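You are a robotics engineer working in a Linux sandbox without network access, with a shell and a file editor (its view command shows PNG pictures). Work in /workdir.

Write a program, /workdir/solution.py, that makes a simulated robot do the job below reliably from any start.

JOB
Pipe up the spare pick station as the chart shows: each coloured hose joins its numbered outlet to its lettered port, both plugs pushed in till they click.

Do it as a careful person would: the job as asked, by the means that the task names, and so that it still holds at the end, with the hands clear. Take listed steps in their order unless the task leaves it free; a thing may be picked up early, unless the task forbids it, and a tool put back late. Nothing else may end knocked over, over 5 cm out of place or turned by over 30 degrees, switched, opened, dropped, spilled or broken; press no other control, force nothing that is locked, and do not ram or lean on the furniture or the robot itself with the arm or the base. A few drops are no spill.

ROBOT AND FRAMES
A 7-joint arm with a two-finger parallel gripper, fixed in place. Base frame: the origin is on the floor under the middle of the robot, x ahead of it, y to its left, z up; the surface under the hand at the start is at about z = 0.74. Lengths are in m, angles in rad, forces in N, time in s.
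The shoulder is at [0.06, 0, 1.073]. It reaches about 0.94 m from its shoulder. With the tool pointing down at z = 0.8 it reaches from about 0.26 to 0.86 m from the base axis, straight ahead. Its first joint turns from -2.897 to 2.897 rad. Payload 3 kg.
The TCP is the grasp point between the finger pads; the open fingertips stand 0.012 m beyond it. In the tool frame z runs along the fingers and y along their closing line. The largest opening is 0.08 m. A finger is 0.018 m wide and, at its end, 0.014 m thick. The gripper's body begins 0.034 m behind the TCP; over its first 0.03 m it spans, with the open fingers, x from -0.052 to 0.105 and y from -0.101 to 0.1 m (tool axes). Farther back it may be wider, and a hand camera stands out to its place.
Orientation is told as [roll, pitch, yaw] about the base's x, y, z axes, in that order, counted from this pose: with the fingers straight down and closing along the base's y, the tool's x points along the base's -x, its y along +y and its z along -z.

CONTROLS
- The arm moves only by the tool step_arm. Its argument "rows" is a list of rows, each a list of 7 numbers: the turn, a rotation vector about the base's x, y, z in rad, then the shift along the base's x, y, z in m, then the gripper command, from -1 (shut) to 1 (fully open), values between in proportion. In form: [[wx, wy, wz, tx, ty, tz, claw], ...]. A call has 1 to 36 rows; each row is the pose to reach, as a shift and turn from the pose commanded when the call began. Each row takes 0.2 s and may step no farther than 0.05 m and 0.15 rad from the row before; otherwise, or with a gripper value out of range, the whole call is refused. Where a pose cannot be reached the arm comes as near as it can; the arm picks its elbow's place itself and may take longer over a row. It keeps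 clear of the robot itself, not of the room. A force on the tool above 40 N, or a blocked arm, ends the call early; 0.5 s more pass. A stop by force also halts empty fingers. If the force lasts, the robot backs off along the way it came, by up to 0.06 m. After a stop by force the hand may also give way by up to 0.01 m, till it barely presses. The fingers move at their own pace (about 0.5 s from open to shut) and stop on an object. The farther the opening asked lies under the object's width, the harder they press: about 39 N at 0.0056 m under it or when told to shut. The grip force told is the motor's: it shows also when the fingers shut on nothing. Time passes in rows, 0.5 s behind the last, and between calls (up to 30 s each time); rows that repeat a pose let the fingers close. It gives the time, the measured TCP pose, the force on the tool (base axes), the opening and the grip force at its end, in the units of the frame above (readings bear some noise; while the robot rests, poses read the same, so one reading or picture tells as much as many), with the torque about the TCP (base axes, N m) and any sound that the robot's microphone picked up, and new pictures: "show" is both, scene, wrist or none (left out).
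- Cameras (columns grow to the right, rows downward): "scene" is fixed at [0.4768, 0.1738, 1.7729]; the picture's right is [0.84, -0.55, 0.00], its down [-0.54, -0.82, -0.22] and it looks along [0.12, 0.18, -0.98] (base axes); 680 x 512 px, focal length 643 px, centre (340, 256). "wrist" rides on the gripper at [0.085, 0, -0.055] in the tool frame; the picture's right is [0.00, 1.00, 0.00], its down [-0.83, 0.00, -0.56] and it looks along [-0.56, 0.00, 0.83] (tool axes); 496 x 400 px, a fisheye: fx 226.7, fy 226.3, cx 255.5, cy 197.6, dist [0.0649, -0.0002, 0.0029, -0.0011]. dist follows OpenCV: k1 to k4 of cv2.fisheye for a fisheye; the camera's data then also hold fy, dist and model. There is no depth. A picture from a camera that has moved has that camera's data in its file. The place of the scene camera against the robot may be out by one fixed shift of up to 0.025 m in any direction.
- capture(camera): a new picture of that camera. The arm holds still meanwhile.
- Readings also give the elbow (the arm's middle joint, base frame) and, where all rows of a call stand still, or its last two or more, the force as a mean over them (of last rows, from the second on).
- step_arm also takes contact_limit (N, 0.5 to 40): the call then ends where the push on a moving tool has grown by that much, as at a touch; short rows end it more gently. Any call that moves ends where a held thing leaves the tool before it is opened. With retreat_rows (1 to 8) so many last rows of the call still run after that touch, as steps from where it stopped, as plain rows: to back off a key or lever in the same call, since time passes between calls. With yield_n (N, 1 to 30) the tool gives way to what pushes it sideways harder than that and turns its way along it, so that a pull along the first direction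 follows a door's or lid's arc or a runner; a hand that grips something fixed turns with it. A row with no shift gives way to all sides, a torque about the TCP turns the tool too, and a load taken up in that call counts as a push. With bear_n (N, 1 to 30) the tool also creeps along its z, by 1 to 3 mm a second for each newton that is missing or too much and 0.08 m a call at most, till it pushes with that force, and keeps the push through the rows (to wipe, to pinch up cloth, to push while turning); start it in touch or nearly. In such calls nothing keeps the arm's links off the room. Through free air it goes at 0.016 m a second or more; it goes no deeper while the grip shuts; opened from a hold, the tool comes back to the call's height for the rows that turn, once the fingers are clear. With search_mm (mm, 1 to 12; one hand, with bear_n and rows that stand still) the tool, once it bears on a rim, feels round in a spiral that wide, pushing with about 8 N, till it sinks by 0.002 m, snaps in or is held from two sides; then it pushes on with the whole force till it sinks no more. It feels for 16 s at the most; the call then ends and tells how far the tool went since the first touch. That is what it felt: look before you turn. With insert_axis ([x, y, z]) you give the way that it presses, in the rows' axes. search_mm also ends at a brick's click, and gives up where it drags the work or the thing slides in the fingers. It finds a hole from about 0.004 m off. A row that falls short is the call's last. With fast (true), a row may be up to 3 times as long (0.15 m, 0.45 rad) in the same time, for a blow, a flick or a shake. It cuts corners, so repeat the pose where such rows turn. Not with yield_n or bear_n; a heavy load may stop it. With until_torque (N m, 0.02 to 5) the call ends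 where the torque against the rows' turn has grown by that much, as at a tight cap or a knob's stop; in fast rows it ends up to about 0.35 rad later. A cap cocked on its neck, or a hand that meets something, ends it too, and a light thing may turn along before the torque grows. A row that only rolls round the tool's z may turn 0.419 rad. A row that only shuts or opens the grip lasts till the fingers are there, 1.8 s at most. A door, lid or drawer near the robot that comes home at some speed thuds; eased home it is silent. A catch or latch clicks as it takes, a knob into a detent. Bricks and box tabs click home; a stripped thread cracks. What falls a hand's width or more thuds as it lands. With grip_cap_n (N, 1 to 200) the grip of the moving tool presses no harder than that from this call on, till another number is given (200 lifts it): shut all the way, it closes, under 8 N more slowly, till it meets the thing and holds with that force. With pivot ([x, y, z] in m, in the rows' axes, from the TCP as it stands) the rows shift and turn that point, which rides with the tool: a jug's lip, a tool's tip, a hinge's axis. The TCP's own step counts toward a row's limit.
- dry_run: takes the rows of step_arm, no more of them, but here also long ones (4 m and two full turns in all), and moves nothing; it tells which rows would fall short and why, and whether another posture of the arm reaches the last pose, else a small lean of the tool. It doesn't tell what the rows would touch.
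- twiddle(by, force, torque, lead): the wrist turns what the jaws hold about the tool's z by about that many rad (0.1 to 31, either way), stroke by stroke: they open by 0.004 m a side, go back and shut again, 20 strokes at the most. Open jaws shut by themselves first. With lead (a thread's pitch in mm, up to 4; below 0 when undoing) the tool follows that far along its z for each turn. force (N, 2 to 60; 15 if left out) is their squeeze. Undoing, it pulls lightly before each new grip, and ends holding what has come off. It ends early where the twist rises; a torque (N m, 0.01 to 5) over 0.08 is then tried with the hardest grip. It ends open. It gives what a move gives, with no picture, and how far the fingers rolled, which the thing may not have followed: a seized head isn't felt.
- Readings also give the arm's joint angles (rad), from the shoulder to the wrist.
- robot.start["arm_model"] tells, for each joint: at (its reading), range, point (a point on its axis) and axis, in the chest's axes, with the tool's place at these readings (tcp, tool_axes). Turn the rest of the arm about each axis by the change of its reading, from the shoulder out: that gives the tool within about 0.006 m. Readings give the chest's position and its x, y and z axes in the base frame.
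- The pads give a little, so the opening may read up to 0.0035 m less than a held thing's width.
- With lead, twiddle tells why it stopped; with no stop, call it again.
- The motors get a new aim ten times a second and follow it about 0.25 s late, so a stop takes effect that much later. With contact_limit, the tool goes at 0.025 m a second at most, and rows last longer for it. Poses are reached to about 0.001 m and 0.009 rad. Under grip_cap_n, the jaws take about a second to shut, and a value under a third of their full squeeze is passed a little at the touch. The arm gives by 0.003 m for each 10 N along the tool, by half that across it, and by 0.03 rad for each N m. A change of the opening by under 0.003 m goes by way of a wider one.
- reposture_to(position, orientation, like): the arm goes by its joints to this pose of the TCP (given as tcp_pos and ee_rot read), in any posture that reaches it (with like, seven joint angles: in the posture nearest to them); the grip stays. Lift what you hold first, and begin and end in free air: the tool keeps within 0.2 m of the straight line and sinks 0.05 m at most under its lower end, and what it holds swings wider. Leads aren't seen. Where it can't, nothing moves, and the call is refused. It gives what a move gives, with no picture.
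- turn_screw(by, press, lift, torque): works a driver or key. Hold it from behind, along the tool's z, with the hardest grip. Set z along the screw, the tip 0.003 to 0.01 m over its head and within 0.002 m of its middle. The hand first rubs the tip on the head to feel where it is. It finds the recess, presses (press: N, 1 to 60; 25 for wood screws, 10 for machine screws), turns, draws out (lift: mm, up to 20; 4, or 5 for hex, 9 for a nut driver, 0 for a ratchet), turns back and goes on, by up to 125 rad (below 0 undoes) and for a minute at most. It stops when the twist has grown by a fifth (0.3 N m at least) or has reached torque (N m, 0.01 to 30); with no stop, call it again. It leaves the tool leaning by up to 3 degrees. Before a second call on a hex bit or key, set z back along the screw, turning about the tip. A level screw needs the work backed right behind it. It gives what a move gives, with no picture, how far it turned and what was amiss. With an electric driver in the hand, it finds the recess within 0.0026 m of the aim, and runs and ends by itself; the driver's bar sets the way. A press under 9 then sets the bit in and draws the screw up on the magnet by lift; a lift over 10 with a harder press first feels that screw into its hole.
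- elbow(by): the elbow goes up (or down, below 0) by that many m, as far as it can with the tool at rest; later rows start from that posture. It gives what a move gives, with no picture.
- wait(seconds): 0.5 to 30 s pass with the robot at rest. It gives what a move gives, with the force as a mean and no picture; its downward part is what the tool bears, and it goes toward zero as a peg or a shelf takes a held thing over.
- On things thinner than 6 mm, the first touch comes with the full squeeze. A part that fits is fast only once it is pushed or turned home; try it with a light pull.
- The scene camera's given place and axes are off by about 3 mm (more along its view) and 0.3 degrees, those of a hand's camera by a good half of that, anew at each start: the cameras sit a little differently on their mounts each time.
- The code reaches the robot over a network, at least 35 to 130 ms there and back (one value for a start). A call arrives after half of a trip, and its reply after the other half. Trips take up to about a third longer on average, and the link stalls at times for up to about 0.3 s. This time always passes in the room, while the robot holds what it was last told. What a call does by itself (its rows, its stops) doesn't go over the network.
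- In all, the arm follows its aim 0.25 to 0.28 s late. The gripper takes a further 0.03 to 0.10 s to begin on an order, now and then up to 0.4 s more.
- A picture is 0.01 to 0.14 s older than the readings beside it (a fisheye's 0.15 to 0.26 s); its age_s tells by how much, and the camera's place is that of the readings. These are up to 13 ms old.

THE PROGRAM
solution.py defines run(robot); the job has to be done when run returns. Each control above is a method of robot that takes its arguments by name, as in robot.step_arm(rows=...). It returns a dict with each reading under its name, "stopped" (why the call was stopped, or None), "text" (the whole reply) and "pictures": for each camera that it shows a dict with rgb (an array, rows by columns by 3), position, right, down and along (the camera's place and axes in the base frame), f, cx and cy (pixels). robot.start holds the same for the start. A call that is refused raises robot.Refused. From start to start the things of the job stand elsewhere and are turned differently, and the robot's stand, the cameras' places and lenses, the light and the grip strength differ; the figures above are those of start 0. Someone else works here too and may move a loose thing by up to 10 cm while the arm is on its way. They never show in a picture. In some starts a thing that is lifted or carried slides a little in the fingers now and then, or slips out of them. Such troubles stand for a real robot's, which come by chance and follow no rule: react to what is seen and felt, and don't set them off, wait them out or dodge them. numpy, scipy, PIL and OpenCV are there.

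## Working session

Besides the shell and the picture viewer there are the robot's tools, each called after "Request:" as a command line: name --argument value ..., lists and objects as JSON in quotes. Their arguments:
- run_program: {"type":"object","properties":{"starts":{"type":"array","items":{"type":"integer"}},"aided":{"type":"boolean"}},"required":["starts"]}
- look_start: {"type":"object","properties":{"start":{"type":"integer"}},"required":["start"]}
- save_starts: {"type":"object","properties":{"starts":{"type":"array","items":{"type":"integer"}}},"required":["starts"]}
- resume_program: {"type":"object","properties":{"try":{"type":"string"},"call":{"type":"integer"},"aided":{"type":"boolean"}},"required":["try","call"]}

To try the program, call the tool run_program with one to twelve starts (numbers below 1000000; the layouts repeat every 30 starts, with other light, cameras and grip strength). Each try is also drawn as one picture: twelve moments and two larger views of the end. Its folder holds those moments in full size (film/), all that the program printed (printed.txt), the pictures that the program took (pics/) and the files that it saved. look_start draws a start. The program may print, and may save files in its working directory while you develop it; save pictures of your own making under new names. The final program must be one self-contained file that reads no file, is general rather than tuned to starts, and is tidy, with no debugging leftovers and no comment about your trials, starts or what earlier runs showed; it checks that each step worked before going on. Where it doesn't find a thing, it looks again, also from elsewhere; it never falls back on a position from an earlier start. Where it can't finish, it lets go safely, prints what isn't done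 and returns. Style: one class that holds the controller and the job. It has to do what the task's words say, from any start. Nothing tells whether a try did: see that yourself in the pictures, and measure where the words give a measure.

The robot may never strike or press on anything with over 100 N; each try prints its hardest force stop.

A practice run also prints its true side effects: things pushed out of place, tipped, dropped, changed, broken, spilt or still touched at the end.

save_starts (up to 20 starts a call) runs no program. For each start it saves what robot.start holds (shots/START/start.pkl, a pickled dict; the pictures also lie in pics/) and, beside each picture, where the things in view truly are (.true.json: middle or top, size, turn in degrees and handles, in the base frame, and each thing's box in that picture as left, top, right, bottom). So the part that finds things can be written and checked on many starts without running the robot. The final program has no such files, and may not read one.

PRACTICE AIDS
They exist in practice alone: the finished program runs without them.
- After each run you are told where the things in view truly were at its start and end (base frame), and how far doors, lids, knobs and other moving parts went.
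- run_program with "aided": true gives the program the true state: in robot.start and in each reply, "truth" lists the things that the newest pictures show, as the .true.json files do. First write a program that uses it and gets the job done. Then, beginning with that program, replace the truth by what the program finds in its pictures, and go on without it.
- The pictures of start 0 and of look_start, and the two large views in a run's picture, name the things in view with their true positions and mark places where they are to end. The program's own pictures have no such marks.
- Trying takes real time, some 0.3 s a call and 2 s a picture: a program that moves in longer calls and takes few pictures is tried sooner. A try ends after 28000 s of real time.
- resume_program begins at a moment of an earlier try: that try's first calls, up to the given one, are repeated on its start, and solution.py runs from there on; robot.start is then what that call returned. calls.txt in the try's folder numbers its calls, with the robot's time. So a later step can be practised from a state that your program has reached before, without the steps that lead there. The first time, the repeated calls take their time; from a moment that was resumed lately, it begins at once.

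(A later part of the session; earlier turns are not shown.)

```bash
cd /workdir && ls && wc -l core.py
```

```text
__pycache__
ba.pkl
ba.py
bk_cases.pkl
brief.sh
build.py
cam.py
coarse.pkl
col.py
core.py
core_new.py
core_v0.py
core_v1.py
core_v2.py
core_v3.py
core_v4.py
core_v5.py
core_v6.py
core_v7.py
core_v8.py
core_v9.py
dev.py
ed1.py
ed2.py
ed3.py
ex1.py
ex2.py
ex3.py
ex4.py
ex5.py
ex6.py
final.py
final_v1.py
for.pkl
idx.py
ih_cases.pkl
kin.py
land.py
lib0.py
loc_cases.pkl
mont.py
moved.py
pics
pl1.py
rep.sh
runs
seg.sh
seq.py
shots
show.py
sol_dev.py
sol_plan.py
solution.py
start0
t_aw.py
t_bk.py
t_bk2.py
t_bk3.py
t_bk4.py
t_ch.py
t_cl.py
t_f.py
t_for.py
t_g.py
t_ih.py
t_ihv.py
t_lay.py
t_ln.py
t_loc.py
t_loc2.py
t_loc3.py
t_plug.py
t_rank.py
t_sl.py
t_sv.py
t_tr.py
t_wr.py
t_wr2.py
t_wr3.py
tilt.py
v
1249 core.py
```

```bash
cd /workdir && sed -n 1,420p core.py
```

```text
"""Pipes up the pick station: five hoses, each from its numbered outlet to its lettered port.

The station is measured with the hand camera. Each hose is taken by one plug, lifted clear and plugged in so that its
other end comes to lie beside the station; then that end is fetched. A plug is held at a slant, which lets the hand
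stand it upright, and is pushed home by feel until it clicks.
"""
import contextlib
import itertools

import cv2
import numpy as np
from scipy.optimize import least_squares
from scipy.spatial.transform import Rotation

UP = np.array([0.0, 0.0, 1.0])

# The piping chart: each hose's outlet and port.
CHART = {"blue": "1B", "red": "2A", "green": "3E", "yellow": "4D", "black": "5C"}
# The hoses' colours, as the logarithms of red, green and blue less their mean.
TINTS = {"blue": (-0.63, -0.01, 0.64), "red": (0.75, -0.35, -0.40),
         "green": (-0.40, 0.52, -0.12), "yellow": (0.52, 0.31, -0.83)}

# The station's frame: u to the right, v toward the chart, z above the floor. Directions are in degrees from u.
TABLE_Z, LABEL_Z = 0.740, 0.7502
SOCKETS = {
    "1": (-0.080, 0.05, 0.7993), "2": (-0.040, 0.05, 0.7993), "3": (0.0, 0.05, 0.7993),
    "4": (0.040, 0.05, 0.7993), "5": (0.080, 0.05, 0.7993),
    "A": (-0.130, -0.05, 0.7972), "B": (-0.075, -0.05, 0.7972), "C": (0.0, -0.05, 0.7911),
    "D": (0.070, -0.05, 0.7932), "E": (0.110, -0.05, 0.7932),
}
HOLES = np.array(list(SOCKETS.values()))
LABELS = np.array([(u, v - 0.033, LABEL_Z) for u, v, _ in HOLES])
# What the hand keeps clear of, as boxes: (u from, u to, v from, v to, top).
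FIXTURES = [
    (-0.370, 0.900, -0.165, 0.600, TABLE_Z), (-0.165, 0.165, -0.103, 0.106, 0.750),  # table and plate
    (-0.105, 0.105, 0.033, 0.095, 0.786), (-0.122, 0.122, 0.042, 0.058, 0.776),  # valve block
    (-0.146, -0.035, -0.066, -0.034, 0.785), (-0.015, 0.035, -0.066, -0.034, 0.777),  # cylinder and vacuum
    (0.055, 0.148, -0.066, -0.034, 0.779),  # gripper
    (-0.900, -0.395, -0.300, 0.600, 0.778), (-0.900, -0.470, -0.200, 0.600, 0.850),  # the bench on the left
    (0.440, 0.900, -0.165, 0.000, 0.792), (0.460, 0.900, 0.000, 0.600, 0.850),  # things on the right
]
CHART_WIDTH, CHART_SLOPE, CHART_TOP = 0.42, 0.5, 1.01
# How the hand camera measures the station: (u aimed at, distance, yaw from the arm's bearing, tilt).
STATION_VIEWS = [(0.05, 0.21, -1.2, -0.2), (0.0, 0.18, 0.0, 0.1), (0.0, 0.18, 0.8, -0.3), (0.0, 0.21, 2.0, 0.0)]
# The map of the table on which plugs are looked for, and the places from which it is seen.
MAP_CELL = 0.001
MAP_US, MAP_VS = np.arange(-0.46, 0.52, MAP_CELL), np.arange(-0.22, 0.40, MAP_CELL)
ON_TABLE = ((MAP_US > -0.365) & (MAP_US < 0.43) & (MAP_VS > -0.163)[:, None]
            & ((abs(MAP_US) > 0.17) | (abs(MAP_VS) > 0.11)[:, None]))
SURVEYS = [(0.24, 0.03), (-0.24, 0.03), (0.10, 0.13), (0.20, -0.08), (0.06, -0.10),
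           (-0.20, -0.08), (-0.10, 0.13), (-0.06, -0.10)]

# The sockets in an order that leaves the hand room, each with the direction in which the hand leans there.
LEANS = {"1": 45, "2": 45, "A": 320, "B": 315, "D": 285, "E": 300, "3": 45, "4": 45, "5": 45, "C": 285}
# The direction in which each hose's free end is laid out while its first plug goes in.
TRAILS = {"blue": 200, "red": 162, "yellow": 22, "green": 5, "black": -38}
TRAIL = 0.21  # from the socket to the free plug once it lies
TOUCHDOWN = 0.28  # from the socket to where that plug first meets the table
HANG = 0.065  # how far aside of the hand it hangs
SPREAD = 100  # the least angle between the hand's lean and the hanging hose at which they keep clear of each other
ATTEMPTS, ROUNDS = 7, 3

# A plug along its axis, measured from the middle of its coloured body: (from, to, radius).
NOSE, BODY, COLLAR = (0.010, 0.022, 0.003), (-0.010, 0.010, 0.0062), (-0.017, -0.010, 0.0045)
STUB = (-0.024, -0.017, 0.002)
LYING_Z = TABLE_Z + 0.006
SEATED_DEPTH = 0.0117
PLUG_WIDTHS = (0.008, 0.0135)  # the openings that a held plug gives
SLANTS = np.radians([44, 51])  # between the fingers and the plug
STEEP = np.radians(64)  # between the fingers and the table where a plug is put down
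GRIP = 0.0075  # from the TCP to the body's middle, along the plug
GRIP_ERRORS = [(-0.003, 0.0035), (-0.0035, 0.0045), (-0.0045, 0.0055)]  # allowed at the first, second and third grip
# Where to feel for a socket's hole, along the hand's lean and across it, the likeliest first.
PROBES = sorted(((0.0018 * (i + j % 2 / 2), 0.0016 * j) for i in range(-4, 4) for j in (-1, 0, 1)),
                key=lambda probe: np.hypot(probe[0] - 0.0001, 2.5 * probe[1]))[:13]

# The robot.
SHOULDER = np.array([0.06, 0.0, 1.073])
TOOL_DOWN = np.diag([-1.0, 1.0, -1.0])
YAW_MIDDLE = np.radians(20)  # of the wrist's range, counted from the arm's bearing
CRUISE_Z = 1.0
AJAR = 0.019
TOUCH = 12  # the push in N at which the hand stops when it comes down on something
CAMERA_AT = np.array([0.085, 0.0, -0.055])
CAMERA_ALONG = np.array([-0.56, 0.0, 0.828])
# The hand in the tool frame: (half width, outline in x and z).
HAND_PARTS = [
    (0.101, [(-0.021, -0.034), (0.021, -0.034), (0.030, -0.107), (-0.030, -0.107)]),
    (0.012, [(-0.030, -0.046), (-0.052, -0.046), (-0.052, -0.086), (-0.030, -0.086)]),
    (0.014, [(0.073, -0.063), (0.097, -0.047), (0.112, -0.070), (0.088, -0.087)]),
    (0.045, [(-0.045, -0.107), (0.045, -0.107), (0.060, -0.300), (-0.060, -0.300)]),
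]
FINGER_CORNER = np.array([0.009, 0.0, 0.012])
FINGER_OUTLINE = [(-0.009, 0.012), (0.009, 0.012), (0.009, -0.034), (-0.009, -0.034)]
# The wrist's housing is a cylinder that stands behind the hand and to one side of it.
WRIST_BEHIND, WRIST_ASIDE, WRIST_ENDS, WRIST_RADIUS = 0.207, 0.088, (-0.04, 0.10), 0.05


def colour_of(socket):
    return next(colour for colour in CHART if socket in CHART[colour])


def unit(v):
    v = np.asarray(v, float)
    return v / np.maximum(np.linalg.norm(v, axis=-1, keepdims=True), 1e-12)


def turn(vector):
    return Rotation.from_rotvec(vector).as_matrix()


def turn_between(first, second):
    return Rotation.from_matrix(second @ first.T).as_rotvec()


def heading(angle):
    return np.array([np.cos(angle), np.sin(angle), 0.0])


def tool_axes(yaw, tilt):
    """Fingers down, then tipped toward the heading yaw; the camera is on the side away from it."""
    return turn([0, 0, yaw]) @ turn([0, -tilt, 0]) @ TOOL_DOWN


def wrap(angle):
    return (angle + np.pi) % (2 * np.pi) - np.pi


def bearing(place):
    """The direction in which a place lies from the shoulder."""
    return np.arctan2(place[1], place[0] - SHOULDER[0])


def yaw_and_tilt(place, axes):
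    """A tool pose as a yaw within the wrist's range, followed by a rotation vector that tips the fingers."""
    rotation = axes @ TOOL_DOWN
    *_, z, w = Rotation.from_matrix(rotation).as_quat()
    middle = bearing(place) + YAW_MIDDLE
    yaw = middle + wrap(2 * np.arctan2(z, w) - middle)
    return yaw, turn_between(np.eye(3), turn(-yaw * UP) @ rotation)


def yaw_margin(place, axes):
    """How far a pose is from the yaw at which the wrist has to go round the other way."""
    return np.pi - abs(yaw_and_tilt(place, axes)[0] - bearing(place) - YAW_MIDDLE)


def upright(place, axes, height):
    """The pose over a place with the fingers straight down, drawn in as far as the arm's length asks."""
    reach = 0.088 + np.sqrt(0.69 ** 2 - (height - 0.866) ** 2)
    spot = (place - SHOULDER) * [1, 1, 0]
    spot = SHOULDER + spot * min(1.0, reach / np.linalg.norm(spot))
    yaw = np.clip(yaw_and_tilt(place, axes)[0], bearing(place) - 1.95, bearing(place) + 3.52)
    return np.r_[spot[:2], height], turn(yaw * UP) @ TOOL_DOWN


def sidelong(place, axes):
    """A tipped pose swung away from pointing outward, to where the wrist can follow the tipping."""
    return turn(max(1.48 + bearing(place) - yaw_and_tilt(place, axes)[0], 0) * UP) @ axes


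def wrist_roll(place, axes):
    """About the angle that the arm's last joint has at a pose."""
    flange = place - WRIST_BEHIND * axes[:, 2]
    out, left = heading(bearing(flange)), heading(bearing(flange) + np.pi / 2)
    radius = (flange - SHOULDER) @ out
    x, y, _ = ((0.6 - 2.1 * radius) * out + (1.5 - radius) * UP - 0.23 * (axes[:, 2] @ left) * left) @ axes
    return -np.arctan2(y, x)


def shell(outline, left, right, gap=0.006):
    """Points all over the rim of an outline in x and z, drawn out along y."""
    corners = np.array(outline)
    rim = np.vstack([np.linspace(a, b, 2 + int(np.linalg.norm(b - a) / gap))
                     for a, b in zip(corners, np.roll(corners, -1, 0))])
    return np.array([(x, y, z) for y in np.linspace(left, right, 2 + int(abs(right - left) / gap)) for x, z in rim])


HAND = np.vstack([shell(outline, -half, half) for half, outline in HAND_PARTS])
FINGER = shell(FINGER_OUTLINE, 0, 0.014, 0.003)
FINGER[:, 1] = AJAR / 2 + FINGER[:, 1] * np.interp(FINGER[:, 2], [-0.022, -0.006], [1.86, 1.0])
FINGERS = np.vstack([FINGER, FINGER * [1, -1, 1]])


def project(view, points):
    """Pixel places of points in the base frame; those behind the camera land outside the picture."""
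    c = (np.asarray(points, float) - view["position"]) @ view["axes"].T
    if view["dist"] is None:
        scale = 1.0 / np.maximum(c[..., 2], 1e-4)
    else:
        radius = np.maximum(np.hypot(c[..., 0], c[..., 1]), 1e-9)
        angle = np.minimum(np.arctan2(radius, c[..., 2]), 1.9)
        scale = angle * np.polyval([*view["dist"][::-1], 1.0], angle ** 2) / radius
    return c[..., :2] * scale[..., None] * view["focal"] + view["centre"]


def sample(view, points, image=None):
    """The picture's values at a grid of points."""
    pixels = project(view, points).astype(np.float32)
    source = view["rgb"] if image is None else image
    return cv2.remap(source, pixels[..., 0], pixels[..., 1], cv2.INTER_LINEAR)


def grid(origin, across, along, xs, ys):
    return origin + xs[None, :, None] * across + ys[:, None, None] * along


def peak(score):
    """Column and row of a score map's top, to a fraction of a cell; None if it lies on the rim."""
    j, i = np.unravel_index(score.argmax(), score.shape)
    if not (0 < i < score.shape[1] - 1 and 0 < j < score.shape[0] - 1):
        return None
    shift = [0.5 * (a - c) / min(a - 2 * b + c, -1e-9) for a, b, c in (score[j, i - 1:i + 2], score[j - 1:j + 2, i])]
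    return np.array([i, j]) + shift


def paint(patch, colour, cell):
    """How much of each pixel (0 to 1) is of a hose's colour; cell is a pixel's size in m."""
    if colour == "black":
        bright = patch.max(2) + 2
        size = 2 * int(0.011 / cell) + 1
        ground = cv2.morphologyEx(cv2.blur(bright, (size // 5, size // 5)), cv2.MORPH_CLOSE, np.ones((size, size)))
        return np.clip((0.92 - bright / ground) / 0.6, 0, 1)
    shade = np.log(patch + 4)
    chroma = shade - shade.mean(2, keepdims=True)
    tint = np.array(TINTS[colour], np.float32)
    strength = chroma @ tint / np.linalg.norm(tint)
    likeness = strength / (np.linalg.norm(chroma, axis=2) + 1e-3)
    return np.clip(strength / np.linalg.norm(tint), 0, 1) * np.clip((likeness - 0.8) / 0.12, 0, 1)


class PipeUp:
    def __init__(self, robot):
        self.robot = robot
        self.now = robot.start
        self.aim = (self.position, self.axes)
        self.opening = 0.08
        self.mount_error = np.zeros(6)
        self.origin = None
        self.frame = None
        self.chart = None
        self.seated = {}
        self.clutter = np.zeros(ON_TABLE.shape, np.uint8)
        self.room_maps = [np.ones(ON_TABLE.shape)] * 2
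        self.held = None
        self.clicked = False
        self.popped = False
        self.failed_grasps = []
        self.used_spots = []

    # ------------------------------------------------------------------ motion

    @property
    def position(self):
        return np.array(self.now["tcp_pos"], float)

    @property
    def axes(self):
        return Rotation.from_euler("xyz", self.now["ee_rot"]).as_matrix() @ TOOL_DOWN

    @property
    def force(self):
        return np.array(self.now.get("mean force", self.now["ft_force"]), float)

    def rows(self, poses):
        start, start_axes = self.aim
        claw = float(np.clip(self.opening / 0.04 - 1, -1, 1))
        rows, last = [], np.zeros(3)
        for place, axes in poses:
            short = turn_between(start_axes, axes)
            last = min(short, short - 2 * np.pi * unit(short), key=lambda vector: np.linalg.norm(vector - last))
            rows.append([*last.tolist(), *(place - start).tolist(), claw])
        return rows

    def send(self, poses, **options):
        """One call of step_arm through the given poses. Tells whether it ran to its end."""
        self.step(poses, **options)
        self.aim = poses[-1]
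        free = np.linalg.norm(self.force) < 2.5
        if free and not self.now["stopped"] and np.linalg.norm(self.position - self.aim[0]) > 0.002:
            self.step([self.aim])
        arrived = not self.now["stopped"] and not (free and np.linalg.norm(self.position - self.aim[0]) > 0.015)
        if free or self.now["stopped"]:
            self.aim = (self.position, self.axes)
        return arrived and "leant on" not in self.now["text"]

    def step(self, poses, **options):
        self.now = self.robot.step_arm(rows=self.rows(poses), **options)
        heard = str(self.now.get("heard"))
        self.clicked = (self.clicked or "snap" in heard) and "pop" not in heard
        self.popped = self.popped or "pop" in heard

    def path(self, waypoints, step, swing):
        """Poses through the waypoints that never turn the wrist past its end stop."""
        poses, place = [], self.aim[0]
        yaw, tilt = yaw_and_tilt(*self.aim)
        for goal, goal_axes in waypoints:
            goal_yaw, goal_tilt = yaw_and_tilt(goal, goal_axes)
            angle = np.hypot(goal_yaw - yaw, np.linalg.norm(goal_tilt - tilt))
            count = int(np.ceil(max(np.linalg.norm(goal - place) / step, angle / swing) - 1e-6))
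            for k in np.linspace(0, 1, count + 1)[1:]:
                axes = turn((yaw + k * (goal_yaw - yaw)) * UP) @ turn(tilt + k * (goal_tilt - tilt)) @ TOOL_DOWN
                poses.append((place + k * (goal - place), axes))
            place, yaw, tilt = goal, goal_yaw, goal_tilt
        return poses or [self.aim]

    def reaches(self, waypoints):
        try:
            return "would fall short" not in self.robot.dry_run(rows=self.rows(self.path(waypoints, 0.3, 0.6)[:36]))
        except self.robot.Refused:
            return False

    def follow(self, waypoints, step=0.034, swing=0.11, rest=0, **options):
        poses = self.path(waypoints, step, swing)
        poses += [poses[-1]] * rest
        return all(self.send(poses[k:k + 24], **options) for k in range(0, len(poses), 24))

    def go(self, place, axes=None, **options):
        return self.follow([(np.asarray(place, float), self.aim[1] if axes is None else axes)], **options)

    def creep_in(self, waypoints):
        """Follows waypoints, and goes the last leg slowly and no farther than to a touch."""
        return self.follow(waypoints[:-1], step=0.03) and self.go(*waypoints[-1], rest=1, contact_limit=TOUCH)

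    def set_opening(self, opening, rows=3, **options):
        self.opening = opening
        self.send([self.aim] * rows, **options)

    def over(self, place, axes, near=0.1):
        """Waypoints to a pose; a long way or a wide turn is made upright, at a height that clears the hoses."""
        start, start_axes = self.aim
        swing = abs(yaw_and_tilt(start, start_axes)[0] - yaw_and_tilt(place, axes)[0])
        if np.linalg.norm((place - start)[:2]) < near and swing < 0.7:
            return [(place, axes)]
        height = max(start[2], place[2], CRUISE_Z)
        return [(np.r_[start[:2], max(start[2], 0.93)], start_axes), upright(start, start_axes, height),
                upright(place, axes, height), (np.r_[place[:2], max(place[2], 0.93)], axes), (place, axes)]

    def rise(self):
        place, axes = self.aim
        self.follow([(np.r_[place[:2], max(place[2], 0.93)], axes), upright(place, axes, CRUISE_Z + 0.06)], rest=1)

    def straighten(self):
        """Rises and brings a swung-out elbow or a flipped wrist back to the plain posture."""
        joints = self.now["joint angles"]
        if abs(joints[2]) < 0.45 and abs(joints[4]) < 1.2 and joints[5] > 0:
            return
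        self.go(np.r_[self.aim[0][:2], max(self.aim[0][2], CRUISE_Z + 0.04)])
        place, axes = upright(*self.aim, self.aim[0][2])
        like = [bearing(place), 0.2, 0.0, 2.0, 0.0, 0.9, bearing(place) - yaw_and_tilt(place, axes)[0]]
        with contextlib.suppress(self.robot.Refused):
            self.now = self.robot.reposture_to(
                position=place.tolist(), like=[float(angle) for angle in like],
                orientation=Rotation.from_matrix(axes @ TOOL_DOWN).as_euler("xyz").tolist())
            self.aim = (self.position, self.axes)

    def raise_elbow(self):
        if abs(self.now["joint angles"][2]) > 0.45:
            with contextlib.suppress(self.robot.Refused):
                self.now = self.robot.elbow(by=0.2)
                self.aim = (self.position, self.axes)

    def gap(self, points, floor=0.0):
        """How near points come to the chart, the seated plugs and the fixtures that stand higher than floor."""
        boxes = FIXTURES + [(u - 0.008, u + 0.008, v - 0.008, v + 0.008, z) for u, v, z in HOLES]
        boxes += [(u - 0.005, u + 0.005, v - 0.005, v + 0.005, z + 0.028) for u, v, z in map(SOCKETS.get, self.seated)]
        across, back, z = ((points - self.chart[0]) @ self.chart[1]).T
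        gaps = [np.max([(CHART_SLOPE * z - back) / np.hypot(1, CHART_SLOPE), z + TABLE_Z - CHART_TOP,
                        abs(across) - CHART_WIDTH / 2], axis=0).min() - 0.008]
        u, v, z = self.to_station(points).T
        for left, right, front, back, top in (box for box in boxes if box[4] > floor):
            outside = np.array([np.maximum(left - u, u - right), np.maximum(front - v, v - back), z - top])
            gaps.append((np.linalg.norm(np.maximum(outside, 0), axis=0) + np.minimum(outside.max(0), 0)).min())
        return min(gaps)

    def clearance(self, place, axes, slack=0.0):
        """The room round the hand at a pose; its fingers stand ajar, may go down to the table and need slack less."""
        return min(self.gap(place + HAND @ axes.T), self.gap(place + FINGERS @ axes.T, TABLE_Z) + slack)

    def wrist_clearance(self, place, axes, roll):
        """The room round the wrist's housing at a pose, with the last joint at the angle roll."""
        spine = np.array([(WRIST_ASIDE, along, -WRIST_BEHIND) for along in np.linspace(*WRIST_ENDS, 12)])
        return self.gap(place + spine @ (axes @ turn(-roll * UP)).T) - WRIST_RADIUS

    # ----------------------------------------------------------------- cameras

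    def view_of(self, picture):
        axes = Rotation.from_matrix([picture["right"], picture["down"], picture["along"]]).as_matrix()
        fisheye = picture.get("model") == "fisheye"
        rgb = np.asarray(picture["rgb"], np.float32)
        shade = np.log(rgb[rgb.min(2) >= np.median(rgb.min(2))] + 4)
        cast = np.exp(np.median(shade - shade.mean(1, keepdims=True), axis=0))
        view = {"rgb": rgb / cast, "given": (np.array(picture["position"], float), axes),
                "focal": np.array([picture["f"], picture.get("fy", picture["f"])], float),
                "centre": np.array([picture["cx"], picture["cy"]], float),
                "dist": np.array(picture["dist"], float) if fisheye else None,
                "tool": (self.position, self.axes), "width": self.now["gripper_width"]}
        return self.remount(view, self.mount_error if fisheye else np.zeros(6))

    @staticmethod
    def remount(view, error):
        place, axes = view["given"]
        return {**view, "position": place + axes.T @ error[:3], "axes": turn(error[3:]) @ axes}

    def look(self, camera="wrist"):
        return self.view_of(self.robot.capture(camera=camera)["pictures"][camera])

    def look_at(self, target, distance, yaw, tilt):
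        axes = tool_axes(yaw, tilt)
        self.go(target - axes @ (CAMERA_ALONG * distance + CAMERA_AT), axes, rest=2)
        return self.look()

    # ----------------------------------------------------------------- station

    def to_base(self, points):
        return self.origin + np.asarray(points, float) @ self.frame.T

    def to_station(self, points):
        return (np.asarray(points, float) - self.origin) @ self.frame
```

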